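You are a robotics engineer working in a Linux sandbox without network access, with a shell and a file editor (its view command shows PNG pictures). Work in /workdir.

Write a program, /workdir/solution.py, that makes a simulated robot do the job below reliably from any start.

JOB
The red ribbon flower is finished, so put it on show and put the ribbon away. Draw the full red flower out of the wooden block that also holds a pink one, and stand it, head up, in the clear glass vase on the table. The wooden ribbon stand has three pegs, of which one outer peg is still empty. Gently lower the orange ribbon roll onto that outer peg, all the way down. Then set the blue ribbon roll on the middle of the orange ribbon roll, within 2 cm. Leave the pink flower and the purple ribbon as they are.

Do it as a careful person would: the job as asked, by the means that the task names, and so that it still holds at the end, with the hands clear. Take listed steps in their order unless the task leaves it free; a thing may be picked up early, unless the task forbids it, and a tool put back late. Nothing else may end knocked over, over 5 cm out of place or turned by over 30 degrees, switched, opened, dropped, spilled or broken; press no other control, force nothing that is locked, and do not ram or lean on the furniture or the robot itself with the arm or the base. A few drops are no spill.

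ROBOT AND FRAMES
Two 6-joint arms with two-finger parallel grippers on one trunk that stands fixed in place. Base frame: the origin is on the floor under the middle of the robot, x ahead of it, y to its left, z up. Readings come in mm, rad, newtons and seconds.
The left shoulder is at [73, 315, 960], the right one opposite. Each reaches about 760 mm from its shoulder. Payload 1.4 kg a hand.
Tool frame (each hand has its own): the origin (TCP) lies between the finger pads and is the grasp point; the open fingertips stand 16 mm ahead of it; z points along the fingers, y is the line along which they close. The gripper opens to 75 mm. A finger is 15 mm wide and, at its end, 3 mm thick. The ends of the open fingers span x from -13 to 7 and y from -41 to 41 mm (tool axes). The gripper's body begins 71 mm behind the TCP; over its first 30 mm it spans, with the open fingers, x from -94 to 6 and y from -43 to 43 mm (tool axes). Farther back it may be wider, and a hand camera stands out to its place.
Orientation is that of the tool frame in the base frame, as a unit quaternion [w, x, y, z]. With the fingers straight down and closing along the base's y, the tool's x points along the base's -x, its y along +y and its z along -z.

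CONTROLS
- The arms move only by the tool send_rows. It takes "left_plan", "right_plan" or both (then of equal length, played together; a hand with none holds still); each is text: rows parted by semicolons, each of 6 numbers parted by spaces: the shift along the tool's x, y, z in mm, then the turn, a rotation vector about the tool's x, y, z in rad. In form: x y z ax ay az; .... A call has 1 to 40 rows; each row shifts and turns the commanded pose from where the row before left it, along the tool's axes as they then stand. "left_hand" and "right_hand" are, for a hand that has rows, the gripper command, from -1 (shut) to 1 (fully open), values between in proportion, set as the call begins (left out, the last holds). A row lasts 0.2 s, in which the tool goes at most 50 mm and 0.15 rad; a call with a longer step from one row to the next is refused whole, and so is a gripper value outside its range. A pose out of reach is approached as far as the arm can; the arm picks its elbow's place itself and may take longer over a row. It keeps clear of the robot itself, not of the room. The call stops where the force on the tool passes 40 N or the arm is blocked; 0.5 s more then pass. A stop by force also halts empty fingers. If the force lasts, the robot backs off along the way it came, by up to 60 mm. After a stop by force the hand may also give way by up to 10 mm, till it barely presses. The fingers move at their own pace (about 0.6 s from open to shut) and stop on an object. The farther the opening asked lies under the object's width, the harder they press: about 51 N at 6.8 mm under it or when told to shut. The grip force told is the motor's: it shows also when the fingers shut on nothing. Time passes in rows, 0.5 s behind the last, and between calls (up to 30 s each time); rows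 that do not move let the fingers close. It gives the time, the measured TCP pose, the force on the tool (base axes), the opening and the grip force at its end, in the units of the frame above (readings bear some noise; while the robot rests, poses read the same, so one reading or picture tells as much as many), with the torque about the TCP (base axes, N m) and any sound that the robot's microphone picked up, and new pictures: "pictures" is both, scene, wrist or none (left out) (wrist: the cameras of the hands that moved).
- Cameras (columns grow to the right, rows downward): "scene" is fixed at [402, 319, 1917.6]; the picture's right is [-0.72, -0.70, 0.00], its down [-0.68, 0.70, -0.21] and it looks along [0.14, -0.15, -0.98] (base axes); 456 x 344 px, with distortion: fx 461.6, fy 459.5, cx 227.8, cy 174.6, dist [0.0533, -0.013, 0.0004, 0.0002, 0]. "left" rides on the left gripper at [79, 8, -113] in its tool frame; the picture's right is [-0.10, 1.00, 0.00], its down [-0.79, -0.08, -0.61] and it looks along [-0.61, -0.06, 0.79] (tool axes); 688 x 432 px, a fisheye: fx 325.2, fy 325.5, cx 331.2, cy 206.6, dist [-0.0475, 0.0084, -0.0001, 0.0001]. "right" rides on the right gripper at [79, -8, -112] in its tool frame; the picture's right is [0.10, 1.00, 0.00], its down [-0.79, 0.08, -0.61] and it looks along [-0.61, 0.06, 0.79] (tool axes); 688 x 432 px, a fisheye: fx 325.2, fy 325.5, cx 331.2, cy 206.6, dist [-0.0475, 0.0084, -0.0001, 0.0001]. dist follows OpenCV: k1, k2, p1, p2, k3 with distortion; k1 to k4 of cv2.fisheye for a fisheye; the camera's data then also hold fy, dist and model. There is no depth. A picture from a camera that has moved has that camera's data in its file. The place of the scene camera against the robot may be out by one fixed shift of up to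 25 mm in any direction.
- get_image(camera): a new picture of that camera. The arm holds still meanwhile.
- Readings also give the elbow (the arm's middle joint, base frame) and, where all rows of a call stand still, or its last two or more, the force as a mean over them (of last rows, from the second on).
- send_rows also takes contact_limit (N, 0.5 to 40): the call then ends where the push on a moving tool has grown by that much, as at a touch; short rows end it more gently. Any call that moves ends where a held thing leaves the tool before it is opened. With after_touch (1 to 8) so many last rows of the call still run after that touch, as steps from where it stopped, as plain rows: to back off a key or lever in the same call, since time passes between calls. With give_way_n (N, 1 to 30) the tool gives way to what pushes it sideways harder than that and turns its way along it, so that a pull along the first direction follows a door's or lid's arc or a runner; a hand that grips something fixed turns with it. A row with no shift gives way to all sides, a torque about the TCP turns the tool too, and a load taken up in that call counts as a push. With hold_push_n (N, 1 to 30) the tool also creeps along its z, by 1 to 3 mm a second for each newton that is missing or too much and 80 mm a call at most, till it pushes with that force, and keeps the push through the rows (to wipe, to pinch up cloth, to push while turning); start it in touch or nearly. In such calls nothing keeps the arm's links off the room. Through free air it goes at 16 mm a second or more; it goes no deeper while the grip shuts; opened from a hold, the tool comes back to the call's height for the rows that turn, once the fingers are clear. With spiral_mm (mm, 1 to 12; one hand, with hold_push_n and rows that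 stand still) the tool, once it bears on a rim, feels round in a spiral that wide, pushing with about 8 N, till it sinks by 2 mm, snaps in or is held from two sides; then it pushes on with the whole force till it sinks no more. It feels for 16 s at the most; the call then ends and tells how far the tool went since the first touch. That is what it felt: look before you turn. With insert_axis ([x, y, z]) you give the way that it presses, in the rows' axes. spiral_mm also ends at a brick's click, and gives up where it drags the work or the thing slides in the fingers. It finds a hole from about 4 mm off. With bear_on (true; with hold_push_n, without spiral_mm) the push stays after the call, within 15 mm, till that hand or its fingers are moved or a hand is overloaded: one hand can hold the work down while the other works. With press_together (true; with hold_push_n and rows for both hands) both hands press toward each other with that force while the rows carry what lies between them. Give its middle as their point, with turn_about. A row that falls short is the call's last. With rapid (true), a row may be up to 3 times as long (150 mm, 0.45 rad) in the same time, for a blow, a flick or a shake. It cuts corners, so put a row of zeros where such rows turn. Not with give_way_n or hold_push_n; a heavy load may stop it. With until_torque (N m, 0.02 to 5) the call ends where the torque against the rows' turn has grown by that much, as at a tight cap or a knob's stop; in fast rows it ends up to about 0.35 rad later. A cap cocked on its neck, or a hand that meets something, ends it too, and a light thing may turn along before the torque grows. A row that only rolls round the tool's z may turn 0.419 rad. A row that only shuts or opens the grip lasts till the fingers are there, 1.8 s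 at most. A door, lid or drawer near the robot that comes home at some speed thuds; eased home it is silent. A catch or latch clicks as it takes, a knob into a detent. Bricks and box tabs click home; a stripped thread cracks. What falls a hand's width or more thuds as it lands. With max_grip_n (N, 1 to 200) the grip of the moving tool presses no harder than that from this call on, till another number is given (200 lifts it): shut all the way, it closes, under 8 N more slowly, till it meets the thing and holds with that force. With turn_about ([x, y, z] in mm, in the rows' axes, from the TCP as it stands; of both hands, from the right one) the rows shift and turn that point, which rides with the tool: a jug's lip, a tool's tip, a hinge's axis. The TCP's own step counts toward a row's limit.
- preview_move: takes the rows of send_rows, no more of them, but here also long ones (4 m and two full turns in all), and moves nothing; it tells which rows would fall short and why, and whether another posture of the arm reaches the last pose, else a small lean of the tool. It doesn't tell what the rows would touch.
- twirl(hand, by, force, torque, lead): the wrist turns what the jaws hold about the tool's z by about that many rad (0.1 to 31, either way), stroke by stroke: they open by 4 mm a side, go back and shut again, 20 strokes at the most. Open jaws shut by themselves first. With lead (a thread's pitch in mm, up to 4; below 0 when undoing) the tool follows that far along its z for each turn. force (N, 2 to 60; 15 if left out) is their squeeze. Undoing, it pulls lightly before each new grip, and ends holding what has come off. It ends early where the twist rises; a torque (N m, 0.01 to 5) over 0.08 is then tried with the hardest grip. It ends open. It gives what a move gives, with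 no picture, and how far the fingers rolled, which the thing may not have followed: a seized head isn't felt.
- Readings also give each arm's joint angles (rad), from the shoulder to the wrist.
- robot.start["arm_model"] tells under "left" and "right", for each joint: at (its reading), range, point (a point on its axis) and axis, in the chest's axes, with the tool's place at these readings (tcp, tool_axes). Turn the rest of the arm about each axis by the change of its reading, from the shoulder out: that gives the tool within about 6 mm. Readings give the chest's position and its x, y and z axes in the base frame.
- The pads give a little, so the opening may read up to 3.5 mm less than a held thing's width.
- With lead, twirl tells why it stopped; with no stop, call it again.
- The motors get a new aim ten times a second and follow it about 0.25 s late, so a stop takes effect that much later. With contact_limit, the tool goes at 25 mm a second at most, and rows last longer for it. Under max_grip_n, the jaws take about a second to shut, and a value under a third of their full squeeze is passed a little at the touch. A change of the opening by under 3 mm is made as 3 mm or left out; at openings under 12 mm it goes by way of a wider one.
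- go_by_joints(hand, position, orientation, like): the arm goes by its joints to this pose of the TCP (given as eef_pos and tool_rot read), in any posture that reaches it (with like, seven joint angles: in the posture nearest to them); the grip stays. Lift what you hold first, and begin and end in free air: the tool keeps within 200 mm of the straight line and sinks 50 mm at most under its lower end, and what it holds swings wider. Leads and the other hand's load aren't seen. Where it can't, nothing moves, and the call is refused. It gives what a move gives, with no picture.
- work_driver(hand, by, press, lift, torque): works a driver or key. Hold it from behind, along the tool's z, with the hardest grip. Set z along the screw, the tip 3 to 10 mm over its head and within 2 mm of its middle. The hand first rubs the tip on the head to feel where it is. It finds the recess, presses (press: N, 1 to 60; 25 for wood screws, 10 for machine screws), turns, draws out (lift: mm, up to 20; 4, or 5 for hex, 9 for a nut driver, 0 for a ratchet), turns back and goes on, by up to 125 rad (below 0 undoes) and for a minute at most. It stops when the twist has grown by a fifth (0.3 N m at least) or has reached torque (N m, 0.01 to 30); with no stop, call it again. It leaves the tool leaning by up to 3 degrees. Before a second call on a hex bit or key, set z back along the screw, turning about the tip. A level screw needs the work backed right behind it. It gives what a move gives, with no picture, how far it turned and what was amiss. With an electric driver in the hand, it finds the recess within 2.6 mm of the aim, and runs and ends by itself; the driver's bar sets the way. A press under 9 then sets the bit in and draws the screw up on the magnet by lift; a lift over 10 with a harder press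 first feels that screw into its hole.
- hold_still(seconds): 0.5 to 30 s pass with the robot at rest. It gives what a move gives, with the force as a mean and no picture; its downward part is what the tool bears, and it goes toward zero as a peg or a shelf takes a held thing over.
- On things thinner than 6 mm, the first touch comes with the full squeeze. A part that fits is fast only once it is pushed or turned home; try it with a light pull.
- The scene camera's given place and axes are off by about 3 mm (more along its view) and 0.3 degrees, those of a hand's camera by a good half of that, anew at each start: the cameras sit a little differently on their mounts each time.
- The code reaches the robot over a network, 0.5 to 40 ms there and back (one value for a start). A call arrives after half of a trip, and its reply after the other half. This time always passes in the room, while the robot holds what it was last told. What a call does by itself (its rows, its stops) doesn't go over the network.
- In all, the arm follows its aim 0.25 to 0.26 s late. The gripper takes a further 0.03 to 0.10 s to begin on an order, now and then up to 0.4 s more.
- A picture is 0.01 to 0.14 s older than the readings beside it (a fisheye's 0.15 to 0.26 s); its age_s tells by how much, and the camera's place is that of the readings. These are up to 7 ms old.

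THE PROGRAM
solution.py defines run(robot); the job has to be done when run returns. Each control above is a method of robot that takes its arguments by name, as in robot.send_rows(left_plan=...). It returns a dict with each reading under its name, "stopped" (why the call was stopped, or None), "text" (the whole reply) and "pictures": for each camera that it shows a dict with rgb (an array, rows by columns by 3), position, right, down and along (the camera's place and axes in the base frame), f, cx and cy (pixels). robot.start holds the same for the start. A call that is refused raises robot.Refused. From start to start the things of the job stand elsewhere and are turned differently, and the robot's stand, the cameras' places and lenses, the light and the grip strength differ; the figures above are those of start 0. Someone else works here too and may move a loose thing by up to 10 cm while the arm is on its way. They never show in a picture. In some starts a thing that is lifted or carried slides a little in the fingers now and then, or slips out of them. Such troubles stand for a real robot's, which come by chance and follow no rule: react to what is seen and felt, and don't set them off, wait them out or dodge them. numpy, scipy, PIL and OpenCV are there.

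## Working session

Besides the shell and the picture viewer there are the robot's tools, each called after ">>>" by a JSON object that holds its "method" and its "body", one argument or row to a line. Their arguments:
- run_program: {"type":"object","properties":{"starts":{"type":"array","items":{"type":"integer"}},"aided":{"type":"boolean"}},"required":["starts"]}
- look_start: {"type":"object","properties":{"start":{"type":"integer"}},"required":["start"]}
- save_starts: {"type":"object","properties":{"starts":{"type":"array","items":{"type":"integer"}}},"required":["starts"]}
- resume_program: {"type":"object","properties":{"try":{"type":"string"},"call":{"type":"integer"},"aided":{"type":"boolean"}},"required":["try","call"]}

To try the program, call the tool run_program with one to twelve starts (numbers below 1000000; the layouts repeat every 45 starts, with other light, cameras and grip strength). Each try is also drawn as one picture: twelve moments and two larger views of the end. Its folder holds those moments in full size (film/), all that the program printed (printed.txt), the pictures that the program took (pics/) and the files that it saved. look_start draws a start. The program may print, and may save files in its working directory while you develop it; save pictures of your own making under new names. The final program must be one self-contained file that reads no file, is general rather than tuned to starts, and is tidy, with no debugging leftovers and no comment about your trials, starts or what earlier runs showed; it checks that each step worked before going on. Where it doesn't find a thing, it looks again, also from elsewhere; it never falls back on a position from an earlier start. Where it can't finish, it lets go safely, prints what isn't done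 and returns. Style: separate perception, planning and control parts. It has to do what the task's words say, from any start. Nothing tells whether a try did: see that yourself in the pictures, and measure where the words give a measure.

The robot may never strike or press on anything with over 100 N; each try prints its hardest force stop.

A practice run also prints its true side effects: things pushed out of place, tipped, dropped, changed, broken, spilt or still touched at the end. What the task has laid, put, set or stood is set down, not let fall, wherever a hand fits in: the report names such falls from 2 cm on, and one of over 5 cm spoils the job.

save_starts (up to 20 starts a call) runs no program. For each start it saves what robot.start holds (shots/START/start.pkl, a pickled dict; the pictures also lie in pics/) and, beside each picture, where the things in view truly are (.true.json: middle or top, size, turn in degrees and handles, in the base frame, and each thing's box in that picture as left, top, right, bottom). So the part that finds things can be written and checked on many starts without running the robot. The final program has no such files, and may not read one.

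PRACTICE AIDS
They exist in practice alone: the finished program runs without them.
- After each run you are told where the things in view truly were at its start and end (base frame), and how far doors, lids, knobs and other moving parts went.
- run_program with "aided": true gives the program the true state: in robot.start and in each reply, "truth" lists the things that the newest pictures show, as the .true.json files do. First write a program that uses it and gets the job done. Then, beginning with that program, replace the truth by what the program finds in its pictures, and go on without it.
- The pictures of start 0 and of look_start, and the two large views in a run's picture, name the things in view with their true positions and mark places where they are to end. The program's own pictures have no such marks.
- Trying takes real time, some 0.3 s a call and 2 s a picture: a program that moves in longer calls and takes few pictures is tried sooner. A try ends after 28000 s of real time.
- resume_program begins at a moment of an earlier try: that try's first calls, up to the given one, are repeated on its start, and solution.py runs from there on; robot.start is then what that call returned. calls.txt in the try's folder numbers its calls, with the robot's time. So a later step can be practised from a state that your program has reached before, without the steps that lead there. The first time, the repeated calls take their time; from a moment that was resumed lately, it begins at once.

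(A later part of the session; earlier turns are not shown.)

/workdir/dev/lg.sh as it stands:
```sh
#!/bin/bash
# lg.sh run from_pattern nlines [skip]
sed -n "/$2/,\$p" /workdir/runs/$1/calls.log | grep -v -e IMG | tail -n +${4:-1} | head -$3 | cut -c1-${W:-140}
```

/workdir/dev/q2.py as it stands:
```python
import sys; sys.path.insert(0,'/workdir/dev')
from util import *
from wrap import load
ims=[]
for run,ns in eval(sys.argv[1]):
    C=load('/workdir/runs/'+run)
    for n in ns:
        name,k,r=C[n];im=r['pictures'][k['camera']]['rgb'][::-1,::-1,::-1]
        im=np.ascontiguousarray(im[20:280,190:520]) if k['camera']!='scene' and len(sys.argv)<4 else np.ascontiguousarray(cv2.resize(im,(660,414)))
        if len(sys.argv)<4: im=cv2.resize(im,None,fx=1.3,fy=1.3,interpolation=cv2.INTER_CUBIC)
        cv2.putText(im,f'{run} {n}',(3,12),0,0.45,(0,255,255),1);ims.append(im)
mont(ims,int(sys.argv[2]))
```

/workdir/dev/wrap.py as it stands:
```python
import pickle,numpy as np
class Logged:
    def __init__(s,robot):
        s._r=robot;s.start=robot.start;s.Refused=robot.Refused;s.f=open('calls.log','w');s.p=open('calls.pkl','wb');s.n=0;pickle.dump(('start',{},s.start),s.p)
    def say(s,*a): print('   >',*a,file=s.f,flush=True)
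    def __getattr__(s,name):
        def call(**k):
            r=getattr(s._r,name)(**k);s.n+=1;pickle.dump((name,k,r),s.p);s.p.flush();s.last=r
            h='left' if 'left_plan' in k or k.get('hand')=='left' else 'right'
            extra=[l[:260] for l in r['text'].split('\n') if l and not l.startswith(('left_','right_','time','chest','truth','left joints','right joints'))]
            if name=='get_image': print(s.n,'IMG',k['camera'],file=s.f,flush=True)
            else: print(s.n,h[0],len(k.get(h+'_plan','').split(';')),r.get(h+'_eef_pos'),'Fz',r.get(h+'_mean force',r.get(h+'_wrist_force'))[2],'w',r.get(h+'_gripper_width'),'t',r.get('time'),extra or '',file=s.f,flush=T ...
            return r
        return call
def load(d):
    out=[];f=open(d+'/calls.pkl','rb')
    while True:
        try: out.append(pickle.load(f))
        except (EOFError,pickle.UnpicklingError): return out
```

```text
truly, at the start (base frame, mm): finished flower middle [571.0, 180.0, 868.0], turned -90.0 degrees; glass vase middle [429.0, -37.0, 825.0], turned -77.0 degrees; ribbon roll middle [481.0, -284.0, 772.0], turned -101.0 degrees; third ribbon stand peg top [580.0, -265.0, 776.0], turned -90.0 degrees; ribbon roll middle [437.0, -181.0, 772.0], turned -41.0 degrees; glued petal middle [405.0, 206.0, 954.0], its own corners [[415.0, 203.0, 949.0], [408.0, 218.0, 962.0], [393.0, 211.0, 962.0], [400.0, 196.0, 949.0]], 84% lying open; finished flower middle [421.0, 180.0, 868.0], turned -90.0 degrees; glued petal middle [433.0, 203.0, 955.0], its own corners [[436.0, 192.0, 951.0], [445.0, 205.0, 965.0], [432.0, 215.0, 964.0], [423.0, 202.0, 950.0]], 78% lying open; glued petal middle [416.0, 200.0, 966.0], its own corners [[424.0, 197.0, 959.0], [423.0, 203.0, 979.0], [407.0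, 203.0, 978.0], [408.0, 196.0, 958.0]], 42% lying open; glued petal middle [389.0, 183.0, 954.0], its own corners [[396.0, 191.0, 949.0], [381.0, 193.0, 963.0], [379.0, 176.0, 962.0], [395.0, 174.0, 949.0]], 84% lying open; glued petal middle [396.0, 180.0, 965.0], its own corners [[400.0, 188.0, 958.0], [393.0, 188.0, 977.0], [393.0, 172.0, 977.0], [400.0, 172.0, 958.0]], 44% lying open; glued petal middle [436.0, 180.0, 967.0], its own corners [[433.0, 172.0, 959.0], [439.0, 172.0, 979.0], [438.0, 188.0, 979.0], [433.0, 188.0, 959.0]], 37% lying open; glued petal middle [445.0, 176.0, 956.0], its own corners [[437.0, 169.0, 950.0], [452.0, 167.0, 965.0], [454.0, 183.0, 966.0], [440.0, 185.0, 950.0]], 80% lying open; ribbon end middle [505.0, -288.0, 773.0], its own corners [[483.0, -312.0, 760.0], [502.0, -256.0, 760.0], [502.0, -256.0, 785.0], [483.0, -312.0, 785.0]], 16% lying open; glued petal middle [401.0, 156.0, 954.0], its own corners [[398.0, 166.0, 948.0], [389.0, 154.0, 963.0], [403.0, 144.0, 963.0], [412.0, 158.0, 950.0]], 82% lying open; glued petal middle [415.0, 161.0, 966.0], its own corners [[407.0, 164.0, 958.0], [406.0, 158.0, 978.0], [422.0, 157.0, 979.0], [424.0, 163.0, 959.0]], 38% lying open
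truly, at the end (base frame, mm): finished flower middle [457.0, -58.0, 985.0], turned -55.0 degrees; glass vase middle [429.0, -37.0, 825.0], turned -77.0 degrees; ribbon roll middle [481.0, -284.0, 772.0], turned -101.0 degrees; third ribbon stand peg top [580.0, -265.0, 776.0], turned -90.0 degrees; ribbon roll middle [437.0, -181.0, 772.0], turned -41.0 degrees; glued petal middle [467.0, -101.0, 1064.0], its own corners [[458.0, -93.0, 1062.0], [459.0, -111.0, 1072.0], [476.0, -112.0, 1070.0], [475.0, -94.0, 1059.0]], 93% lying open; glued petal middle [444.0, -58.0, 1075.0], its own corners [[453.0, -54.0, 1070.0], [441.0, -48.0, 1086.0], [433.0, -62.0, 1084.0], [445.0, -68.0, 1068.0]], 73% lying open; glued petal middle [492.0, -57.0, 1069.0], its own corners [[490.0, -67.0, 1063.0], [505.0, -61.0, 1076.0], [496.0, -47.0, 1080.0], [481.0, -53.0, 1066.0]], 80% lying open; glued petal middle [443.0, -85.0, 1071.0], its own corners [[445.0, -74.0, 1068.0], [433.0, -83.0, 1083.0], [440.0, -98.0, 1079.0], [452.0, -89.0, 1065.0]], 73% lying open; glued petal middle [469.0, -45.0, 1075.0], its own corners [[476.0, -51.0, 1068.0], [478.0, -38.0, 1084.0], [462.0, -38.0, 1087.0], [460.0, -50.0, 1070.0]], 68% lying open; glued petal middle [491.0, -87.0, 1065.0], its own corners [[481.0, -90.0, 1060.0], [495.0, -100.0, 1072.0], [504.0, -87.0, 1073.0], [490.0, -76.0, 1062.0]], 89% lying open; glued petal middle [454.0, -86.0, 1081.0], its own corners [[450.0, -76.0, 1075.0], [448.0, -83.0, 1095.0], [458.0, -96.0, 1091.0], [460.0, -90.0, 1072.0]], 38% lying open; glued petal middle [459.0, -59.0, 1086.0], its own corners [[467.0, -55.0, 1077.0], [466.0, -54.0, 1098.0], [452.0, -64.0, 1098.0], [453.0, -65.0, 1077.0]], 26% lying open; glued petal middle [480.0, -90.0, 1077.0],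 its own corners [[470.0, -91.0, 1071.0], [476.0, -99.0, 1089.0], [490.0, -90.0, 1089.0], [485.0, -82.0, 1070.0]], 55% lying open; glued petal middle [485.0, -64.0, 1082.0], its own corners [[486.0, -71.0, 1072.0], [493.0, -71.0, 1092.0], [484.0, -58.0, 1095.0], [478.0, -57.0, 1076.0]], 38% lying open; glued petal middle [426.0, 154.0, 956.0], its own corners [[416.0, 157.0, 950.0], [421.0, 143.0, 964.0], [436.0, 149.0, 965.0], [432.0, 163.0, 951.0]], 81% lying open
the vase is not seen round the stem

start 66: the program ran to its end; ended at 234 s after 135 calls; force stops 0; side effects: none; picture: runs/022_start66/film.png
truly, at the start (base frame, mm): finished flower middle [471.0, 280.0, 868.0], turned -90.0 degrees; glass vase middle [353.0, 169.0, 825.0], turned 131.0 degrees; ribbon roll middle [319.0, -178.0, 772.0], turned 65.0 degrees; third ribbon stand peg top [480.0, -165.0, 776.0], turned -90.0 degrees; ribbon roll middle [336.0, -55.0, 772.0], turned 60.0 degrees; glued petal middle [333.0, 303.0, 955.0], its own corners [[336.0, 292.0, 951.0], [345.0, 305.0, 965.0], [332.0, 315.0, 964.0], [323.0, 302.0, 950.0]], 78% lying open; finished flower middle [321.0, 280.0, 868.0], turned -90.0 degrees; glued petal middle [455.0, 306.0, 953.0], its own corners [[465.0, 303.0, 949.0], [458.0, 318.0, 962.0], [443.0, 311.0, 961.0], [450.0, 297.0, 948.0]], 86% lying open; glued petal middle [305.0, 306.0, 954.0], its own corners [[315.0, 303.0, 949.0], [308.0, 318.0, 962.0], [293.0, 311.0, 962.0], [300.0, 296.0, 949.0]], 84% lying open; glued petal middle [316.0, 300.0, 966.0], its own corners [[324.0, 297.0, 959.0], [323.0, 303.0, 979.0], [307.0, 303.0, 978.0], [308.0, 296.0, 958.0]], 42% lying open; glued petal middle [439.0, 284.0, 954.0], its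 own corners [[446.0, 291.0, 949.0], [431.0, 293.0, 963.0], [429.0, 277.0, 962.0], [445.0, 275.0, 949.0]], 83% lying open; glued petal middle [345.0, 276.0, 956.0], its own corners [[337.0, 269.0, 950.0], [352.0, 267.0, 965.0], [354.0, 283.0, 966.0], [340.0, 285.0, 950.0]], 80% lying open; glued petal middle [336.0, 280.0, 967.0], its own corners [[333.0, 272.0, 959.0], [339.0, 272.0, 979.0], [338.0, 288.0, 979.0], [333.0, 288.0, 959.0]], 37% lying open; glued petal middle [466.0, 299.0, 966.0], its own corners [[475.0, 296.0, 959.0], [474.0, 302.0, 979.0], [457.0, 302.0, 978.0], [458.0, 296.0, 958.0]], 40% lying open; glued petal middle [483.0, 303.0, 956.0], its own corners [[486.0, 293.0, 951.0], [494.0, 305.0, 965.0], [480.0, 315.0, 965.0], [472.0, 303.0, 950.0]], 77% lying open; flower stand middle [400.0, 280.0, 785.0], turned -90.0 degrees
truly, at the end (base frame, mm): finished flower middle [365.0, 180.0, 858.0], turned -127.0 degrees; glass vase middle [353.0, 168.0, 825.0], turned 130.0 degrees; ribbon roll middle [486.0, -165.0, 788.0], turned 121.0 degrees; third ribbon stand peg top [484.0, -165.0, 776.0], turned -89.0 degrees; ribbon roll middle [485.0, -166.0, 813.0], turned 97.0 degrees; glued petal middle [303.0, 306.0, 953.0], its own corners [[313.0, 303.0, 949.0], [306.0, 318.0, 962.0], [291.0, 311.0, 961.0], [298.0, 296.0, 949.0]], 86% lying open; glued petal middle [314.0, 300.0, 966.0], its own corners [[323.0, 296.0, 959.0], [321.0, 303.0, 979.0], [305.0, 303.0, 978.0], [306.0, 296.0, 958.0]], 41% lying open; glued petal middle [331.0, 302.0, 955.0], its own corners [[334.0, 292.0, 951.0], [343.0, 305.0, 965.0], [330.0, 314.0, 964.0], [321.0, 302.0, 950.0]], 79% lying open; glued petal middle [287.0, 284.0, 954.0], its own corners [[294.0, 291.0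, 949.0], [279.0, 293.0, 962.0], [276.0, 277.0, 962.0], [292.0, 275.0, 949.0]], 85% lying open; glued petal middle [294.0, 280.0, 965.0], its own corners [[298.0, 289.0, 957.0], [291.0, 289.0, 977.0], [290.0, 272.0, 977.0], [297.0, 272.0, 958.0]], 43% lying open; glued petal middle [333.0, 280.0, 967.0], its own corners [[330.0, 272.0, 959.0], [336.0, 272.0, 979.0], [336.0, 288.0, 979.0], [331.0, 288.0, 959.0]], 35% lying open; glued petal middle [312.0, 261.0, 966.0], its own corners [[305.0, 265.0, 958.0], [303.0, 259.0, 978.0], [320.0, 257.0, 979.0], [321.0, 263.0, 959.0]], 39% lying open; glued petal middle [342.0, 276.0, 956.0], its own corners [[335.0, 268.0, 950.0], [349.0, 266.0, 965.0], [351.0, 283.0, 966.0], [338.0, 285.0, 950.0]], 79% lying open; glued petal middle [299.0, 257.0, 954.0], its own corners [[295.0, 266.0, 948.0], [287.0, 254.0, 963.0], [300.0, 244.0, 963.0], [310.0, 258.0, 950.0]], 81% lying open; finished flower middle [319.0, 280.0, 868.0], turned -91.0 degrees; glued petal middle [324.0, 254.0, 956.0], its own corners [[314.0, 257.0, 950.0], [318.0, 242.0, 964.0], [334.0, 248.0, 965.0], [329.0, 263.0, 951.0]], 81% lying open

start 67: the program ran to its end; ended at 205 s after 122 calls; force stops 0; side effects: none; picture: runs/022_start67/film.png
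truly, at the start (base frame, mm): finished flower middle [471.0, 280.0, 868.0], turned -90.0 degrees; glass vase middle [390.0, 182.0, 825.0], turned -79.0 degrees; ribbon roll middle [377.0, -292.0, 772.0], turned 24.0 degrees; third ribbon stand peg top [480.0, -165.0, 776.0], turned -90.0 degrees; ribbon roll middle [344.0, -163.0, 772.0], turned 100.0 degrees; ribbon end middle [366.0, -270.0, 773.0], its own corners [[399.0, -274.0, 760.0], [342.0, -291.0, 760.0], [342.0, -291.0, 785.0], [399.0, -274.0, 785.0]], 14% lying open; glued petal middle [333.0, 303.0, 955.0], its own corners [[336.0, 292.0, 951.0], [345.0, 305.0, 965.0], [332.0, 315.0, 964.0], [323.0, 302.0, 950.0]], 78% lying open; finished flower middle [321.0, 280.0, 868.0], turned -90.0 degrees; glued petal middle [305.0, 306.0, 954.0], its own corners [[315.0, 303.0, 949.0], [308.0, 318.0, 962.0], [293.0, 311.0, 962.0], [300.0, 296.0, 949.0]], 84% lying open; glued petal middle [455.0, 306.0, 953.0], its own corners [[465.0, 303.0, 949.0], [458.0, 318.0, 962.0], [443.0, 311.0, 961.0], [450.0, 297.0, 948.0]], 86% lying open; glued petal middle [316.0, 300.0, 966.0], its own corners [[324.0, 297.0, 959.0], [323.0, 303.0, 979.0], [307.0, 303.0, 978.0], [308.0, 296.0, 958.0]], 42% lying open; glued petal middle [439.0, 284.0, 954.0], its own corners [[446.0, 291.0, 949.0], [431.0, 293.0, 963.0], [429.0, 277.0, 962.0], [445.0, 275.0, 949.0]], 83% lying open; glued petal middle [345.0, 276.0, 956.0], its own corners [[337.0, 269.0, 950.0], [352.0, 267.0, 965.0], [354.0, 283.0, 966.0], [340.0, 285.0, 950.0]], 80% lying open; glued petal middle [336.0, 280.0, 967.0], its own corners [[333.0, 272.0, 959.0], [339.0, 272.0, 979.0], [338.0, 288.0, 979.0], [333.0, 288.0, 959.0]], 37% lying open; glued petal middle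 [466.0, 299.0, 966.0], its own corners [[475.0, 296.0, 959.0], [474.0, 302.0, 979.0], [457.0, 302.0, 978.0], [458.0, 296.0, 958.0]], 40% lying open; glued petal middle [483.0, 303.0, 956.0], its own corners [[486.0, 293.0, 951.0], [494.0, 305.0, 965.0], [480.0, 315.0, 965.0], [472.0, 303.0, 950.0]], 77% lying open
truly, at the end (base frame, mm): finished flower middle [403.0, 193.0, 858.0], turned 7.0 degrees; glass vase middle [390.0, 183.0, 825.0], turned -78.0 degrees; ribbon roll middle [481.0, -166.0, 788.0], turned 60.0 degrees; third ribbon stand peg top [480.0, -165.0, 776.0], turned -90.0 degrees; ribbon roll middle [481.0, -166.0, 813.0], turned 124.0 degrees; glued petal middle [304.0, 306.0, 954.0], its own corners [[315.0, 303.0, 949.0], [308.0, 318.0, 962.0], [293.0, 311.0, 962.0], [300.0, 296.0, 949.0]], 86% lying open; glued petal middle [316.0, 300.0, 966.0], its own corners [[324.0, 297.0, 959.0], [323.0, 303.0, 979.0], [307.0, 302.0, 978.0], [308.0, 296.0, 958.0]], 42% lying open; glued petal middle [333.0, 303.0, 955.0], its own corners [[336.0, 292.0, 951.0], [345.0, 305.0, 965.0], [331.0, 315.0, 964.0], [323.0, 302.0, 950.0]], 78% lying open; glued petal middle [289.0, 283.0, 954.0], its own corners [[296.0, 291.0, 949.0], [281.0, 293.0, 963.0], [278.0, 276.0, 962.0], [295.0, 274.0, 949.0]], 85% lying open; glued petal middle [296.0, 280.0, 965.0], its own corners [[300.0, 288.0, 958.0], [293.0, 288.0, 977.0], [293.0, 272.0, 977.0], [300.0, 272.0, 958.0]], 44% lying open; glued petal middle [336.0, 280.0, 967.0], its own corners [[333.0, 272.0, 959.0], [339.0, 272.0, 979.0], [338.0, 288.0, 979.0], [333.0, 288.0, 959.0]], 37% lying open; glued petal middle [315.0, 261.0, 966.0], its own corners [[307.0, 264.0, 958.0], [306.0, 258.0, 978.0], [322.0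, 257.0, 979.0], [324.0, 263.0, 959.0]], 39% lying open; glued petal middle [344.0, 276.0, 956.0], its own corners [[337.0, 269.0, 950.0], [352.0, 267.0, 965.0], [354.0, 283.0, 966.0], [340.0, 285.0, 950.0]], 80% lying open; glued petal middle [301.0, 256.0, 954.0], its own corners [[298.0, 266.0, 948.0], [289.0, 254.0, 963.0], [303.0, 244.0, 963.0], [312.0, 258.0, 950.0]], 83% lying open; finished flower middle [321.0, 280.0, 868.0], turned -90.0 degrees; glued petal middle [326.0, 254.0, 955.0], its own corners [[316.0, 257.0, 950.0], [321.0, 242.0, 964.0], [336.0, 248.0, 965.0], [332.0, 263.0, 951.0]], 81% lying open

start 68: the program ran to its end; ended at 205 s after 130 calls; force stops 0; side effects: none; picture: runs/022_start68/film.png
truly, at the start (base frame, mm): finished flower middle [571.0, 280.0, 868.0], turned -90.0 degrees; glass vase middle [458.0, 150.0, 825.0], turned -41.0 degrees; ribbon roll middle [455.0, -204.0, 772.0], turned 15.0 degrees; third ribbon stand peg top [580.0, -165.0, 776.0], turned -90.0 degrees; ribbon roll middle [486.0, -85.0, 772.0], turned 22.0 degrees; glued petal middle [405.0, 306.0, 954.0], its own corners [[415.0, 303.0, 949.0], [408.0, 318.0, 962.0], [393.0, 311.0, 962.0], [400.0, 296.0, 949.0]], 84% lying open; finished flower middle [421.0, 280.0, 868.0], turned -90.0 degrees; glued petal middle [433.0, 303.0, 955.0], its own corners [[436.0, 292.0, 951.0], [445.0, 305.0, 965.0], [432.0, 315.0, 964.0], [423.0, 302.0, 950.0]], 78% lying open; glued petal middle [416.0, 300.0, 966.0], its own corners [[424.0, 297.0, 959.0], [423.0, 303.0, 979.0], [407.0, 303.0, 978.0], [408.0, 296.0, 958.0]], 42% lying open; glued petal middle [389.0, 283.0, 954.0], its own corners [[396.0, 291.0, 949.0], [381.0, 293.0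, 963.0], [379.0, 276.0, 962.0], [395.0, 274.0, 949.0]], 84% lying open; glued petal middle [396.0, 280.0, 965.0], its own corners [[400.0, 288.0, 958.0], [393.0, 288.0, 977.0], [393.0, 272.0, 977.0], [400.0, 272.0, 958.0]], 44% lying open; glued petal middle [436.0, 280.0, 967.0], its own corners [[433.0, 272.0, 959.0], [439.0, 272.0, 979.0], [438.0, 288.0, 979.0], [433.0, 288.0, 959.0]], 37% lying open; glued petal middle [445.0, 276.0, 956.0], its own corners [[437.0, 269.0, 950.0], [452.0, 267.0, 965.0], [454.0, 283.0, 966.0], [440.0, 285.0, 950.0]], 80% lying open; glued petal middle [401.0, 256.0, 954.0], its own corners [[398.0, 266.0, 948.0], [389.0, 254.0, 963.0], [403.0, 244.0, 963.0], [412.0, 258.0, 950.0]], 82% lying open; ribbon end middle [448.0, -180.0, 773.0], its own corners [[479.0, -190.0, 760.0], [421.0, -197.0, 760.0], [421.0, -197.0, 785.0], [479.0, -190.0, 785.0]], 16% lying open; glued petal middle [415.0, 261.0, 966.0], its own corners [[407.0, 264.0, 958.0], [406.0, 258.0, 978.0], [422.0, 257.0, 979.0], [424.0, 263.0, 959.0]], 38% lying open
truly, at the end (base frame, mm): finished flower middle [487.0, 144.0, 864.0], turned -15.0 degrees; glass vase middle [463.0, 152.0, 825.0], turned -50.0 degrees; ribbon roll middle [581.0, -166.0, 788.0], turned 45.0 degrees; third ribbon stand peg top [580.0, -165.0, 776.0], turned -90.0 degrees; ribbon roll middle [581.0, -165.0, 813.0], turned 27.0 degrees; glued petal middle [404.0, 306.0, 954.0], its own corners [[415.0, 303.0, 949.0], [407.0, 318.0, 962.0], [392.0, 311.0, 962.0], [400.0, 296.0, 949.0]], 84% lying open; glued petal middle [388.0, 283.0, 954.0], its own corners [[396.0, 291.0, 949.0], [380.0, 293.0, 963.0], [378.0, 276.0, 962.0], [394.0, 274.0, 949.0]], 86% lying open; glued petal middle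 [415.0, 300.0, 966.0], its own corners [[424.0, 297.0, 959.0], [423.0, 303.0, 979.0], [406.0, 302.0, 978.0], [407.0, 296.0, 958.0]], 41% lying open; glued petal middle [396.0, 280.0, 965.0], its own corners [[399.0, 288.0, 958.0], [393.0, 288.0, 977.0], [392.0, 272.0, 977.0], [399.0, 272.0, 958.0]], 43% lying open; glued petal middle [433.0, 303.0, 955.0], its own corners [[436.0, 292.0, 951.0], [445.0, 305.0, 965.0], [431.0, 314.0, 964.0], [423.0, 302.0, 950.0]], 77% lying open; glued petal middle [401.0, 256.0, 954.0], its own corners [[398.0, 266.0, 948.0], [389.0, 254.0, 963.0], [402.0, 244.0, 963.0], [412.0, 258.0, 950.0]], 83% lying open; glued petal middle [415.0, 261.0, 966.0], its own corners [[407.0, 264.0, 958.0], [406.0, 258.0, 978.0], [422.0, 257.0, 979.0], [423.0, 263.0, 959.0]], 38% lying open; glued petal middle [435.0, 280.0, 967.0], its own corners [[432.0, 272.0, 959.0], [438.0, 272.0, 979.0], [438.0, 288.0, 979.0], [432.0, 288.0, 959.0]], 37% lying open; finished flower middle [420.0, 280.0, 868.0], turned -90.0 degrees; glued petal middle [444.0, 276.0, 956.0], its own corners [[437.0, 269.0, 950.0], [451.0, 267.0, 965.0], [453.0, 283.0, 966.0], [439.0, 285.0, 950.0]], 79% lying open; glued petal middle [426.0, 254.0, 955.0], its own corners [[416.0, 257.0, 950.0], [421.0, 242.0, 964.0], [436.0, 248.0, 965.0], [432.0, 263.0, 951.0]], 81% lying open

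start 69: the program ran to its end; ended at 427 s after 266 calls; force stops 0; side effects: none; picture: runs/022_start69/film.png
truly, at the start (base frame, mm): finished flower middle [621.0, 230.0, 868.0], turned -90.0 degrees; glass vase middle [548.0, 123.0, 825.0], turned 25.0 degrees; ribbon roll middle [503.0, -268.0, 772.0], turned 107.0 degrees; third ribbon stand peg top [630.0, -215.0, 776.0], turned -90.0 degrees; ribbon roll middle [464.0, -71.0, 772.0], turned -132.0 degrees; ribbon end middle [480.0, -276.0, 773.0], its own corners [[488.0, -244.0, 760.0], [498.0, -302.0, 760.0], [498.0, -303.0, 785.0], [488.0, -244.0, 785.0]], 16% lying open; glued petal middle [439.0, 233.0, 954.0], its own corners [[446.0, 241.0, 949.0], [431.0, 243.0, 963.0], [429.0, 226.0, 962.0], [445.0, 224.0, 949.0]], 84% lying open; glued petal middle [455.0, 256.0, 954.0], its own corners [[465.0, 253.0, 949.0], [458.0, 268.0, 962.0], [443.0, 261.0, 962.0], [450.0, 246.0, 949.0]], 84% lying open; glued petal middle [446.0, 230.0, 965.0], its own corners [[450.0, 238.0, 958.0], [443.0, 238.0, 977.0], [443.0, 222.0, 977.0], [450.0, 222.0, 958.0]], 44% lying open; finished flower middle [471.0, 230.0, 868.0], turned -90.0 degrees; glued petal middle [451.0, 206.0, 954.0], its own corners [[448.0, 216.0, 948.0], [439.0, 204.0, 963.0], [453.0, 194.0, 963.0], [462.0, 208.0, 950.0]], 82% lying open; glued petal middle [466.0, 250.0, 966.0], its own corners [[474.0, 247.0, 959.0], [473.0, 253.0, 979.0], [457.0, 253.0, 978.0], [458.0, 246.0, 958.0]], 42% lying open; glued petal middle [483.0, 253.0, 955.0], its own corners [[486.0, 242.0, 951.0], [495.0, 255.0, 965.0], [482.0, 265.0, 964.0], [473.0, 252.0, 950.0]], 78% lying open; glued petal middle [465.0, 211.0, 966.0],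 its own corners [[457.0, 214.0, 958.0], [456.0, 208.0, 978.0], [472.0, 207.0, 979.0], [474.0, 213.0, 959.0]], 38% lying open; glued petal middle [476.0, 204.0, 955.0], its own corners [[466.0, 207.0, 950.0], [471.0, 192.0, 964.0], [487.0, 198.0, 965.0], [482.0, 213.0, 951.0]], 81% lying open; glued petal middle [486.0, 230.0, 967.0], its own corners [[483.0, 222.0, 959.0], [489.0, 222.0, 979.0], [488.0, 238.0, 979.0], [483.0, 238.0, 959.0]], 37% lying open
truly, at the end (base frame, mm): finished flower middle [556.0, 136.0, 858.0], turned 10.0 degrees; glass vase middle [546.0, 123.0, 825.0], turned 26.0 degrees; ribbon roll middle [659.0, -215.0, 788.0], turned 116.0 degrees; third ribbon stand peg top [658.0, -214.0, 776.0], turned -85.0 degrees; ribbon roll middle [660.0, -213.0, 813.0], turned -162.0 degrees; glued petal middle [455.0, 256.0, 954.0], its own corners [[465.0, 253.0, 949.0], [458.0, 268.0, 962.0], [443.0, 261.0, 962.0], [450.0, 246.0, 949.0]], 85% lying open; glued petal middle [439.0, 233.0, 954.0], its own corners [[446.0, 241.0, 949.0], [431.0, 243.0, 963.0], [429.0, 226.0, 962.0], [445.0, 224.0, 949.0]], 84% lying open; glued petal middle [466.0, 250.0, 966.0], its own corners [[474.0, 247.0, 959.0], [473.0, 253.0, 979.0], [457.0, 253.0, 978.0], [458.0, 246.0, 958.0]], 42% lying open; glued petal middle [446.0, 230.0, 965.0], its own corners [[450.0, 238.0, 958.0], [443.0, 238.0, 977.0], [443.0, 222.0, 977.0], [450.0, 222.0, 958.0]], 44% lying open; glued petal middle [483.0, 253.0, 955.0], its own corners [[486.0, 242.0, 951.0], [495.0, 255.0, 965.0], [482.0, 265.0, 964.0], [473.0, 252.0, 950.0]], 78% lying open; glued petal middle [451.0, 206.0, 954.0], its own corners [[448.0, 216.0, 948.0], [439.0, 204.0, 963.0], [453.0, 194.0, 963.0], [462.0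, 208.0, 950.0]], 82% lying open; glued petal middle [486.0, 230.0, 967.0], its own corners [[483.0, 222.0, 959.0], [489.0, 222.0, 979.0], [488.0, 238.0, 979.0], [483.0, 238.0, 959.0]], 37% lying open; glued petal middle [465.0, 211.0, 966.0], its own corners [[457.0, 214.0, 958.0], [456.0, 208.0, 978.0], [472.0, 207.0, 979.0], [474.0, 213.0, 959.0]], 38% lying open; finished flower middle [471.0, 230.0, 868.0], turned -90.0 degrees; glued petal middle [495.0, 226.0, 956.0], its own corners [[487.0, 219.0, 950.0], [502.0, 217.0, 965.0], [504.0, 233.0, 966.0], [490.0, 235.0, 950.0]], 80% lying open; glued petal middle [476.0, 204.0, 955.0], its own corners [[466.0, 207.0, 950.0], [471.0, 192.0, 964.0], [487.0, 198.0, 965.0], [482.0, 213.0, 951.0]], 81% lying open

start 70: the program ran to its end; ended at 161 s after 91 calls; force stops 0; side effects: roll orange is still touched; roll orange end is still touched; picture: runs/022_start70/film.png
truly, at the start (base frame, mm): finished flower middle [671.0, 280.0, 868.0], turned -90.0 degrees; glass vase middle [526.0, 105.0, 825.0], turned 61.0 degrees; ribbon roll middle [582.0, -251.0, 772.0], turned 170.0 degrees; third ribbon stand peg top [680.0, -165.0, 776.0], turned -90.0 degrees; ribbon roll middle [511.0, -140.0, 772.0], turned 124.0 degrees; glued petal middle [489.0, 283.0, 954.0], its own corners [[496.0, 291.0, 949.0], [481.0, 293.0, 963.0], [479.0, 276.0, 962.0], [495.0, 274.0, 949.0]], 84% lying open; glued petal middle [496.0, 280.0, 965.0], its own corners [[500.0, 288.0, 958.0], [493.0, 288.0, 977.0], [493.0, 272.0, 977.0], [500.0, 272.0, 958.0]], 44% lying open; glued petal middle [505.0, 306.0, 954.0], its own corners [[515.0, 303.0, 949.0], [508.0, 318.0, 962.0], [493.0, 311.0, 962.0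], [500.0, 296.0, 949.0]], 84% lying open; glued petal middle [501.0, 256.0, 954.0], its own corners [[498.0, 266.0, 948.0], [489.0, 254.0, 963.0], [503.0, 244.0, 963.0], [512.0, 258.0, 950.0]], 82% lying open; ribbon end middle [578.0, -275.0, 773.0], its own corners [[554.0, -254.0, 760.0], [610.0, -272.0, 760.0], [610.0, -272.0, 785.0], [554.0, -254.0, 785.0]], 16% lying open; finished flower middle [521.0, 280.0, 868.0], turned -90.0 degrees; ribbon end middle [484.0, -132.0, 773.0], its own corners [[495.0, -116.0, 760.0], [479.0, -149.0, 760.0], [480.0, -150.0, 785.0], [495.0, -116.0, 785.0]], 17% lying open; glued petal middle [516.0, 300.0, 966.0], its own corners [[524.0, 297.0, 959.0], [523.0, 303.0, 979.0], [507.0, 303.0, 978.0], [508.0, 296.0, 958.0]], 42% lying open; glued petal middle [515.0, 261.0, 966.0], its own corners [[507.0, 264.0, 958.0], [506.0, 258.0, 978.0], [522.0, 257.0, 979.0], [524.0, 263.0, 959.0]], 38% lying open; glued petal middle [526.0, 254.0, 955.0], its own corners [[516.0, 257.0, 950.0], [521.0, 242.0, 964.0], [537.0, 248.0, 965.0], [532.0, 263.0, 951.0]], 81% lying open; glued petal middle [533.0, 303.0, 955.0], its own corners [[536.0, 292.0, 951.0], [545.0, 305.0, 965.0], [532.0, 315.0, 964.0], [523.0, 302.0, 950.0]], 78% lying open
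truly, at the end (base frame, mm): finished flower middle [542.0, 102.0, 858.0], turned -39.0 degrees; glass vase middle [526.0, 104.0, 825.0], turned 60.0 degrees; ribbon roll middle [676.0, -167.0, 882.0], turned -145.0 degrees; third ribbon stand peg top [675.0, -167.0, 776.0], turned -91.0 degrees; ribbon roll middle [511.0, -140.0, 772.0], turned 124.0 degrees; ribbon end middle [685.0, -198.0, 869.0], its own corners [[659.0, -189.0, 869.0], [703.0, -192.0, 839.0], [712.0, -179.0, 858.0], [658.0, -189.0, 894.0]], 42% lying open; ribbon stand middle [677.0, -82.0, 807.0], turned -91.0 degrees; ribbon end middle [659.0, -16.0, 789.0], its own corners [[650.0, 0.0, 776.0], [672.0, -29.0, 776.0], [672.0, -29.0, 801.0], [650.0, 0.0, 801.0]], 17% lying open; ribbon roll middle [679.0, 3.0, 788.0], turned -174.0 degrees; ribbon offcut middle [826.0, -248.0, 761.0], its own corners [[810.0, -238.0, 762.0], [816.0, -258.0, 762.0], [840.0, -253.0, 761.0], [838.0, -245.0, 761.0]], 100% lying open; ribbon end middle [484.0, -132.0, 773.0], its own corners [[495.0, -116.0, 760.0], [479.0, -149.0, 760.0], [480.0, -150.0, 785.0], [495.0, -116.0, 785.0]], 17% lying open; sponge middle [795.0, -330.0, 776.0]; glued petal middle [586.0, 66.0, 928.0], its own corners [[575.0, 71.0, 929.0], [584.0, 54.0, 936.0], [599.0, 59.0, 930.0], [589.0, 76.0, 922.0]], 92% lying open; glued petal middle [598.0, 81.0, 938.0], its own corners [[587.0, 77.0, 934.0], [601.0, 71.0, 949.0], [610.0, 84.0, 946.0], [597.0, 90.0, 931.0]], 74% lying open; glued petal middle [604.0, 87.0, 923.0], its own corners [[594.0, 81.0, 921.0], [613.0, 76.0, 928.0], [617.0, 92.0, 927.0], [598.0, 97.0, 922.0]], 99% lying open; glued petal middle [574.0, 76.0, 949.0], its own corners [[566.0, 84.0, 945.0], [571.0, 77.0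, 964.0], [583.0, 68.0, 957.0], [578.0, 74.0, 938.0]], 27% lying open
the orange roll is not seen well in the fingers

start 71: the program ran to its end; ended at 21 s after 10 calls; force stops 0; side effects: none; picture: runs/022_start71/film.png
truly, at the start (base frame, mm): finished flower middle [671.0, 380.0, 868.0], turned -90.0 degrees; glass vase middle [572.0, 154.0, 825.0], turned -28.0 degrees; ribbon roll middle [529.0, -185.0, 772.0], turned 151.0 degrees; third ribbon stand peg top [680.0, -65.0, 776.0], turned -90.0 degrees; ribbon roll middle [564.0, 27.0, 772.0], turned 167.0 degrees; ribbon end middle [518.0, -207.0, 773.0], its own corners [[502.0, -179.0, 760.0], [549.0, -214.0, 760.0], [549.0, -214.0, 785.0], [502.0, -179.0, 785.0]], 16% lying open; glued petal middle [505.0, 406.0, 954.0], its own corners [[515.0, 403.0, 949.0], [508.0, 418.0, 962.0], [493.0, 411.0, 962.0], [500.0, 396.0, 949.0]], 84% lying open; glued petal middle [489.0, 383.0, 954.0], its own corners [[496.0, 391.0, 949.0], [481.0, 393.0, 963.0], [479.0, 376.0, 962.0], [495.0, 374.0, 949.0]], 84% lying open; glued petal middle [496.0, 380.0, 965.0], its own corners [[500.0, 388.0, 958.0], [493.0, 388.0, 977.0], [493.0, 372.0, 977.0], [500.0, 372.0, 958.0]], 44% lying open; glued petal middle [516.0, 400.0, 966.0], its own corners [[524.0, 397.0, 959.0], [523.0, 403.0, 979.0], [507.0, 403.0, 978.0], [508.0, 396.0, 958.0]], 42% lying open; finished flower middle [521.0, 380.0, 868.0], turned -90.0 degrees; glued petal middle [533.0, 403.0, 955.0], its own corners [[536.0, 392.0, 951.0], [545.0, 405.0, 965.0], [532.0, 415.0, 964.0], [523.0, 402.0, 950.0]], 78% lying open; glued petal middle [501.0, 356.0, 954.0], its own corners [[498.0, 366.0, 948.0], [489.0, 354.0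, 963.0], [503.0, 344.0, 963.0], [512.0, 358.0, 950.0]], 82% lying open; glued petal middle [515.0, 361.0, 966.0], its own corners [[507.0, 364.0, 958.0], [506.0, 358.0, 978.0], [522.0, 357.0, 979.0], [524.0, 363.0, 959.0]], 38% lying open; glued petal middle [536.0, 380.0, 967.0], its own corners [[533.0, 372.0, 959.0], [539.0, 372.0, 979.0], [538.0, 388.0, 979.0], [533.0, 388.0, 959.0]], 37% lying open; glued petal middle [545.0, 376.0, 956.0], its own corners [[537.0, 369.0, 950.0], [552.0, 367.0, 965.0], [554.0, 383.0, 966.0], [540.0, 385.0, 950.0]], 80% lying open
truly, at the end (base frame, mm): finished flower middle [671.0, 380.0, 868.0], turned -90.0 degrees; glass vase middle [572.0, 154.0, 825.0], turned -28.0 degrees; ribbon roll middle [529.0, -185.0, 772.0], turned 151.0 degrees; third ribbon stand peg top [680.0, -65.0, 776.0], turned -90.0 degrees; ribbon roll middle [564.0, 27.0, 772.0], turned 167.0 degrees; glued petal middle [655.0, 406.0, 953.0], its own corners [[665.0, 403.0, 949.0], [658.0, 418.0, 962.0], [643.0, 411.0, 961.0], [650.0, 397.0, 948.0]], 86% lying open; flower stand middle [600.0, 380.0, 785.0], turned -90.0 degrees; glued petal middle [639.0, 384.0, 954.0], its own corners [[646.0, 391.0, 949.0], [631.0, 393.0, 963.0], [629.0, 377.0, 962.0], [645.0, 375.0, 949.0]], 83% lying open; finished flower middle [521.0, 380.0, 868.0], turned -90.0 degrees; glued petal middle [683.0, 403.0, 956.0], its own corners [[686.0, 393.0, 951.0], [694.0, 405.0, 965.0], [680.0, 415.0, 965.0], [672.0, 403.0, 950.0]], 77% lying open; glued petal middle [646.0, 380.0, 965.0], its own corners [[650.0, 388.0, 957.0], [642.0, 388.0, 977.0], [643.0, 371.0, 977.0], [650.0, 371.0, 957.0]], 44% lying open; glued petal middle [666.0, 399.0, 966.0], its own corners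 [[675.0, 396.0, 959.0], [674.0, 402.0, 979.0], [657.0, 402.0, 978.0], [658.0, 396.0, 958.0]], 40% lying open; glued petal middle [649.0, 357.0, 953.0], its own corners [[647.0, 367.0, 948.0], [637.0, 354.0, 960.0], [650.0, 344.0, 961.0], [660.0, 357.0, 948.0]], 85% lying open; glued petal middle [533.0, 403.0, 955.0], its own corners [[536.0, 392.0, 951.0], [545.0, 405.0, 965.0], [532.0, 415.0, 964.0], [523.0, 402.0, 950.0]], 78% lying open; glued petal middle [545.0, 376.0, 956.0], its own corners [[537.0, 369.0, 950.0], [552.0, 367.0, 965.0], [554.0, 383.0, 966.0], [540.0, 385.0, 950.0]], 80% lying open; glued petal middle [695.0, 379.0, 956.0], its own corners [[688.0, 371.0, 950.0], [703.0, 371.0, 965.0], [704.0, 387.0, 965.0], [689.0, 388.0, 950.0]], 80% lying open
the left arm does not get there
```

```bash
cd /workdir; echo 71; cat runs/022_start71/calls.log | cut -c1-420; echo 65; W=170 dev/lg.sh 022_start65 stand_flower 30; echo 68;  W=170 dev/lg.sh 022_start68 draw_flower 52
```

```text
71
1 l 4 [307.7, 558.2, 986.1] Fz -2.2 w 75.0 t 1.7 
2 l 9 [232.7, 482.1, 1018.0] Fz 1.3 w 75.0 t 4.0 
3 r 4 [398.2, -303.7, 987.0] Fz -1.8 w 75.0 t 5.4 
4 r 9 [232.9, -483.2, 1019.6] Fz 1.3 w 75.0 t 7.7 
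5 IMG scene
   > survey orange[ 524. -188.  760.] blue[560.  22. 760.] vase[568. 146. 760.] pink[514. 372. 760.] purple[676. 100. 760.] stand[675.4  13.4 760. ] yaw 90 block[600. 370. 760.] yaw 0 red[662. 370. 760.]
   > plan_flower left
   > == draw_flower
6 l 19 [544.1, 484.2, 898.3] Fz -0.5 w 75.0 t 16.1 
7 IMG left
   > fit_near at [593.7 373.2 752.4] lean [3.3 0.4] yaw 1 sup 1.00
   > find_stem (array([675.3, 373.6, 809.8]), array([672. , 370.4, 922.8]))
8 l 7 [614.5, 434.5, 869.4] Fz 0.1 w 75.0 t 19.5 ["left hand out of reach, approached as far as the arm can: row 6 (row 6: the arm can't take that pose from this posture; short by 10.0 mm and 0.017 rad)"]
9 l 2 [613.6, 432.6, 863.9] Fz 0.4 w 75.0 t 20.3 ["left hand out of reach, approached as far as the arm can: row 1 (row 1: the arm can't take that pose from this posture; short by 10.0 mm and 0.017 rad)"]
10 l 2 [614.5, 431.1, 865.0] Fz 0.1 w 75.0 t 21.0 ["left hand out of reach, approached as far as the arm can: row 1 (row 1: the arm can't take that pose from this posture; short by 8.0 mm and 0.017 rad)"]
   > TROUBLE the left arm does not get there
65
   > == stand_flower
   > == locate_rim
25 l 21 [375.5, -9.7, 991.4] Fz 2.8 w 1.2 t 44.9 
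   > fit_near at [428.4 -68.7 911.8] lean [-2.9 11.2] yaw 0 sup 0.79
27 l 13 [449.3, -64.9, 1048.4] Fz 0.4 w 1.2 t 48.7 
   > find_stem (array([ 448.8,  -65.1, 1033.1]), array([437.8, -60.2, 979.4]))
29 l 29 [437.6, -66.9, 927.0] Fz 4.4 w 1.2 t 55.1 
   > find_glass None
31 l 10 [443.1, -65.5, 1023.1] Fz -2.4 w 1.2 t 58.4 
   > TROUBLE the vase is not seen round the stem
68
   > == draw_flower
6 l 21 [458.5, 398.7, 896.6] Fz -1.6 w 75.1 t 15.9 
   > fit_near at [489.6 286.5 750.2] lean [ 2.1 -2. ] yaw 1 sup 1.00
   > find_stem (array([568.1, 282.1, 810.4]), array([564.1, 279.4, 923.4]))
8 l 7 [534.5, 345.8, 867.4] Fz 1.9 w 75.1 t 19.9 
   > fit_near at [493.7 278.2 755.6] lean [0.1 0. ] yaw 1 sup 0.73
   > find_stem (array([566.4, 279.1, 810.5]), array([561.4, 277.5, 923.5]))
10 l 5 [534.2, 345.8, 866.1] Fz 1.1 w 50.0 t 22.3 
11 l 7 [560.2, 356.0, 901.7] Fz 3.0 w 50.0 t 24.3 
12 l 2 [555.8, 356.1, 894.3] Fz 1.7 w 50.0 t 25.2 
   > find_stem (array([573.4, 282.2, 810.9]), array([567.4, 280.1, 923.8]))
   > find_stem (array([572.7, 281.9, 810.9]), array([567.7, 280.3, 923.9]))
14 l 4 [559.1, 319.0, 889.4] Fz 0.9 w 50.0 t 27.6 
15 l 2 [561.5, 318.4, 893.5] Fz 2.0 w 50.0 t 28.6 
   > find_stem (array([569.6, 280.4, 810.7]), array([564.8, 278.9, 923.7]))
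   > find_stem (array([569.8, 280.5, 810.7]), array([564.8, 278.9, 923.7]))
17 l 3 [565.6, 293.2, 893.7] Fz 0.9 w 50.0 t 30.0 
   > find_stem (array([568.3, 279.8, 810.6]), array([563.5, 278.3, 923.6]))
   > find_stem (array([568.5, 279.9, 810.6]), array([563.5, 278.3, 923.6]))
19 l 2 [567.5, 282.5, 895.2] Fz 1.9 w 50.0 t 31.3 
20 l 5 [568.5, 282.4, 895.2] Fz 1.75 w 1.3 t 33.3 
   > find_stem (array([569.5, 279.6, 880.2]), array([569.7, 279.8, 825.2]))
22 l 16 [568.2, 282.4, 952.2] Fz -2.6 w 1.3 t 37.1 
   > find_stem (array([568.9, 279.6, 937.2]), array([568. , 279.7, 882.2]))
   > == stand_flower
   > == locate_rim
24 l 25 [405.3, 139.8, 996.6] Fz 2.4 w 1.3 t 42.9 
   > fit_near at [473.2 149.  897.6] lean [-7.3 -1. ] yaw -0 sup 0.89
26 l 13 [489.1, 155.6, 1044.8] Fz 1.3 w 1.3 t 46.8 
   > find_stem (array([ 488.6,  155.7, 1029.5]), array([477. , 151.1, 975.9]))
28 l 28 [472.5, 152.5, 916.0] Fz 1.7 w 1.3 t 53.0 
   > find_glass [456.7 140.9 903.5]
30 l 3 [468.2, 147.7, 914.6] Fz -1.3 w 1.3 t 54.6 
31 l 6 [468.7, 146.9, 908.9] Fz 1.4 w 1.3 t 56.4 
32 l 3 [468.3, 145.9, 904.6] Fz 2.1 w 1.3 t 57.5 
33 l 5 [468.1, 146.4, 904.8] Fz 1.9 w 20.2 t 59.2 
34 l 7 [408.9, 116.7, 931.7] Fz -1.5 w 20.2 t 61.1 
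35 l 25 [230.7, 479.6, 1020.9] Fz -0.7 w 20.2 t 66.9 
   > survey orange[ 450. -190.  760.] blue[482. -76. 760.] vase[458. 158. 760.] pink[412. 284. 760.] purple[576.  14. 760.] stand[573.4 -70.6 760. ] yaw 90 block[496.1 28
   > plan_roll ('right', np.float64(0.6283185307179586))
   > == locate_stand orange
38 r 17 [497.8, -167.8, 922.5] Fz -0.6 w 75.1 t 75.5 
   > fit_near at [586.1 -75.5 763.3] lean [-1.3 -0.6] yaw 89 sup 0.81
   > == pick_roll orange
40 r 5 [497.9, -167.8, 922.4] Fz -0.05 w 75.1 t 78.8 
41 r 5 [412.8, -201.1, 859.1] Fz 0.2 w 75.1 t 80.3 
   > fit_roll at [ 456.3 -201.2  761.4] lean [-0.6  0.1] yaw 21 sup 0.93
43 r 4 [441.7, -201.3, 840.7] Fz 2.0 w 75.1 t 82.4 
   > fit_roll at [ 455.8 -199.9  761.3] lean [-0.1 -0.8] yaw 24 sup 0.89
45 r 5 [447.7, -199.4, 809.5] Fz 2.8 w 75.1 t 84.2 
46 r 2 [450.8, -199.9, 811.1] Fz 2.0 w 75.1 t 85.1 
   > fit_roll at [ 456.5 -201.7  761.5] lean [-0.1 -0.3] yaw 24 sup 0.86
```

```bash
cd /workdir; echo 63; tail -32 runs/022_start63/calls.log | cut -c1-150; echo 70; sed -n '/come_over/,$p' runs/022_start70/calls.log | grep -v -e fit_near | cut -c1-130
```

```text
63
   > plan_roll ('right', np.float64(0.5585053606381855))
   > == locate_stand blue
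92 r 17 [509.7, -175.8, 919.7] Fz -0.9 w 75.0 t 151.3 
93 IMG right
   > fit_near at [581.6 -76.9 757.6] lean [-0.1 -0.5] yaw 93 sup 0.80
   > == pick_roll blue
94 r 5 [509.9, -175.7, 919.8] Fz -0.52 w 75.0 t 154.1 
95 r 5 [452.3, -78.3, 866.4] Fz 1.2 w 75.0 t 155.7 
96 IMG right
   > fit_roll at [485.3 -58.6 758.5] lean [0.6 0.1] yaw -80 sup 0.96
97 r 6 [469.8, -64.1, 835.8] Fz -0.4 w 75.0 t 158.3 
98 IMG right
   > fit_roll at [484.  -60.5 760.8] lean [-0.5  0.2] yaw -83 sup 0.95
99 r 5 [477.6, -60.7, 811.6] Fz 0.5 w 75.0 t 160.0 
100 IMG right
   > fit_roll at [484.7 -62.  760.5] lean [-0.2  0. ] yaw -87 sup 0.94
101 r 4 [486.0, -59.3, 793.5] Fz 1.6 w 75.0 t 161.6 
102 r 2 [484.9, -60.7, 791.9] Fz 2.2 w 75.0 t 162.5 
103 r 2 [485.5, -62.0, 791.6] Fz 0.9 w 75.0 t 163.5 
104 IMG right
   > fit_roll at [483.9 -62.6 760.4] lean [-0.  0.] yaw -92 sup 0.92
105 r 3 [482.5, -63.2, 781.1] Fz 2.0 w 75.0 t 164.7 
106 r 5 [481.1, -64.0, 778.3] Fz 0.98 w 55.5 t 167.2 
107 r 8 [476.4, -68.0, 819.6] Fz -1.7 w 55.5 t 169.4 
108 IMG right
   > fit_roll at [480.1 -71.5 801.8] lean [1.4 0.9] yaw -76 sup 0.85
   > == come_over_peg
109 r 12 [582.3, -161.6, 902.1] Fz 1.3 w 55.5 t 172.7 
110 IMG right
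   > fit_near at [581.6 -82.5 758.4] lean [0.3 0.2] yaw 93 sup 0.79
   > fit_roll at [ 586.  -164.7  887.9] lean [ 0.  -1.7] yaw -47 sup 0.15
   > TROUBLE the blue roll is not seen well in the fingers
70
   > == come_over_peg
65 r 14 [674.8, -163.1, 897.9] Fz -0.5 w 53.2 t 111.4 
66 IMG right
   > fit_roll at [ 673.8 -160.9  878.1] lean [ 2.1 -2.1] yaw -146 sup 0.60
   > M h 11.6 shift [7.  0.1] by [-2.1 -2.1] lag [-5.3 -0.8 -0.5] held [14.5  1.6 13.7]
   > == line_up (0, 0)
67 r 17 [685.8, -160.7, 900.1] Fz 2.2 w 53.2 t 117.2 
68 IMG right
   > fit_roll at [ 687.3 -157.8  877.5] lean [ 3.3 -1. ] yaw -145 sup 0.48
   > M h 12.2 shift [-7.2 -2.8] by [-1.  -3.3] lag [-0.5  1.6  7.2] held [15.3  2.3 16.8]
69 r 18 [679.2, -164.3, 894.0] Fz 1.0 w 53.2 t 121.8 
70 IMG right
   > fit_roll at [ 681.2 -161.4  870.9] lean [ 3.7 -0.3] yaw -146 sup 0.50
   > M h 3.9 shift [-1.5  0.7] by [-0.3 -3.7] lag [-0.6  0.5  7.4] held [15.9  2.8 16.9]
71 r 19 [679.4, -163.5, 897.8] Fz 1.6 w 53.2 t 126.8 
72 IMG right
   > fit_roll at [ 682.  -161.2  874.6] lean [ 0.8 -0.3] yaw -146 sup 0.44
   > M h 7.2 shift [-3.   0.3] by [-0.3 -0.8] lag [0.9 0.7 9. ] held [16.5  2.5 16.6]
73 r 18 [676.0, -162.6, 895.9] Fz 1.0 w 53.2 t 131.4 
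74 IMG right
   > fit_roll at [ 678.3 -160.4  873.2] lean [ 0.9 -0.1] yaw -145 sup 0.44
   > M h 6.1 shift [ 0.8 -0.7] by [-0.1 -0.9] lag [0.3 1.3 8.4] held [16.3  2.4 16. ]
75 r 18 [676.7, -164.3, 894.7] Fz 2.1 w 53.2 t 136.1 
76 IMG right
   > fit_roll at [ 678.2 -162.8  871.8] lean [1.1 0.2] yaw -146 sup 0.45
   > M h 5.2 shift [0.3 1.7] by [ 0.2 -1.1] lag [0.2 0.2 7.3] held [17.   2.1 15.4]
77 r 18 [676.5, -161.5, 895.4] Fz 1.7 w 53.2 t 140.9 
78 IMG right
   > fit_roll at [ 676.9 -160.5  872.7] lean [1.4 0.1] yaw -145 sup 0.42
   > M h 5.7 shift [ 2.3 -0.7] by [ 0.1 -1.4] lag [-0.3  1.5  7.2] held [17.6  1.9 14.3]
79 r 17 [678.9, -162.8, 896.6] Fz 1.2 w 53.2 t 145.4 
80 IMG right
   > fit_roll at [ 680.6 -161.5  876.8] lean [-5.8  0.6] yaw -145 sup 0.60
   > M h 9.5 shift [-1.5  0.4] by [0.6 5.8] lag [0.  0.9 8.1] held [14.5  1.7 13.6]
81 r 18 [678.0, -162.4, 893.4] Fz 1.4 w 53.2 t 150.1 
82 IMG right
   > fit_roll at [ 678.4 -160.8  873.4] lean [-1.4  0.3] yaw -145 sup 0.58
   > M h 6.9 shift [1.8 0.2] by [0.3 1.4] lag [0.4 0.9 8.4] held [14.4  1.8 13.9]
   > == slide_down (0, 0)
83 r 4 [678.8, -162.6, 887.2] Fz 1.3 w 53.2 t 151.8 
84 IMG right
   > fit_roll at [ 681.1 -159.9  865. ] lean [2.  0.3] yaw -145 sup 0.48
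   > M h -1.4 shift [-1.2 -0.8] by [ 0.3 -2. ] lag [0.3 0.6 8.2] held [14.6  2.3 17. ]
85 r 4 [677.7, -162.7, 874.5] Fz 1.3 w 53.2 t 153.4 
86 IMG right
   > fit_roll at [ 678.1 -161.2  854.6] lean [-1.8  0.2] yaw -145 sup 0.59
   > M h -12.0 shift [0.8 0.3] by [0.2 1.8] lag [-0.1  1.   1.5] held [14.5  1.7 13.6]
87 r 6 [678.3, -162.7, 869.0] Fz 2.1 w 53.2 t 155.8 
88 IMG right
   > fit_roll at [ 678.2 -160.9  846.1] lean [ 4.3 -0.4] yaw -144 sup 0.42
   > M h -20.2 shift [0.5 0.1] by [-0.4 -4.3] lag [0.1 0.8 8. ] held [17.1  2.2 15.2]
89 r 6 [678.5, -162.7, 854.7] Fz 1.8 w 53.2 t 158.0 
90 IMG right
   > fit_roll at [ 678.6 -161.6  832.1] lean [ 2.8 -0.3] yaw -144 sup 0.39
   > TROUBLE the orange roll is not seen well in the fingers
   > == lift_off
91 r 10 [675.7, -162.6, 903.4] Fz -1.8 w 53.2 t 161.0 
```

```bash
cd /workdir; python3 dev/q2.py "[('022_start63',[108,110]),('022_start70',[64,66,78,90])]" 3; cp view/a.png view/b.png;  python3 dev/q2.py "[('022_start65',[26,30]),('022_start68',[25,29])]" 2 full
```

```text
(no output)
```

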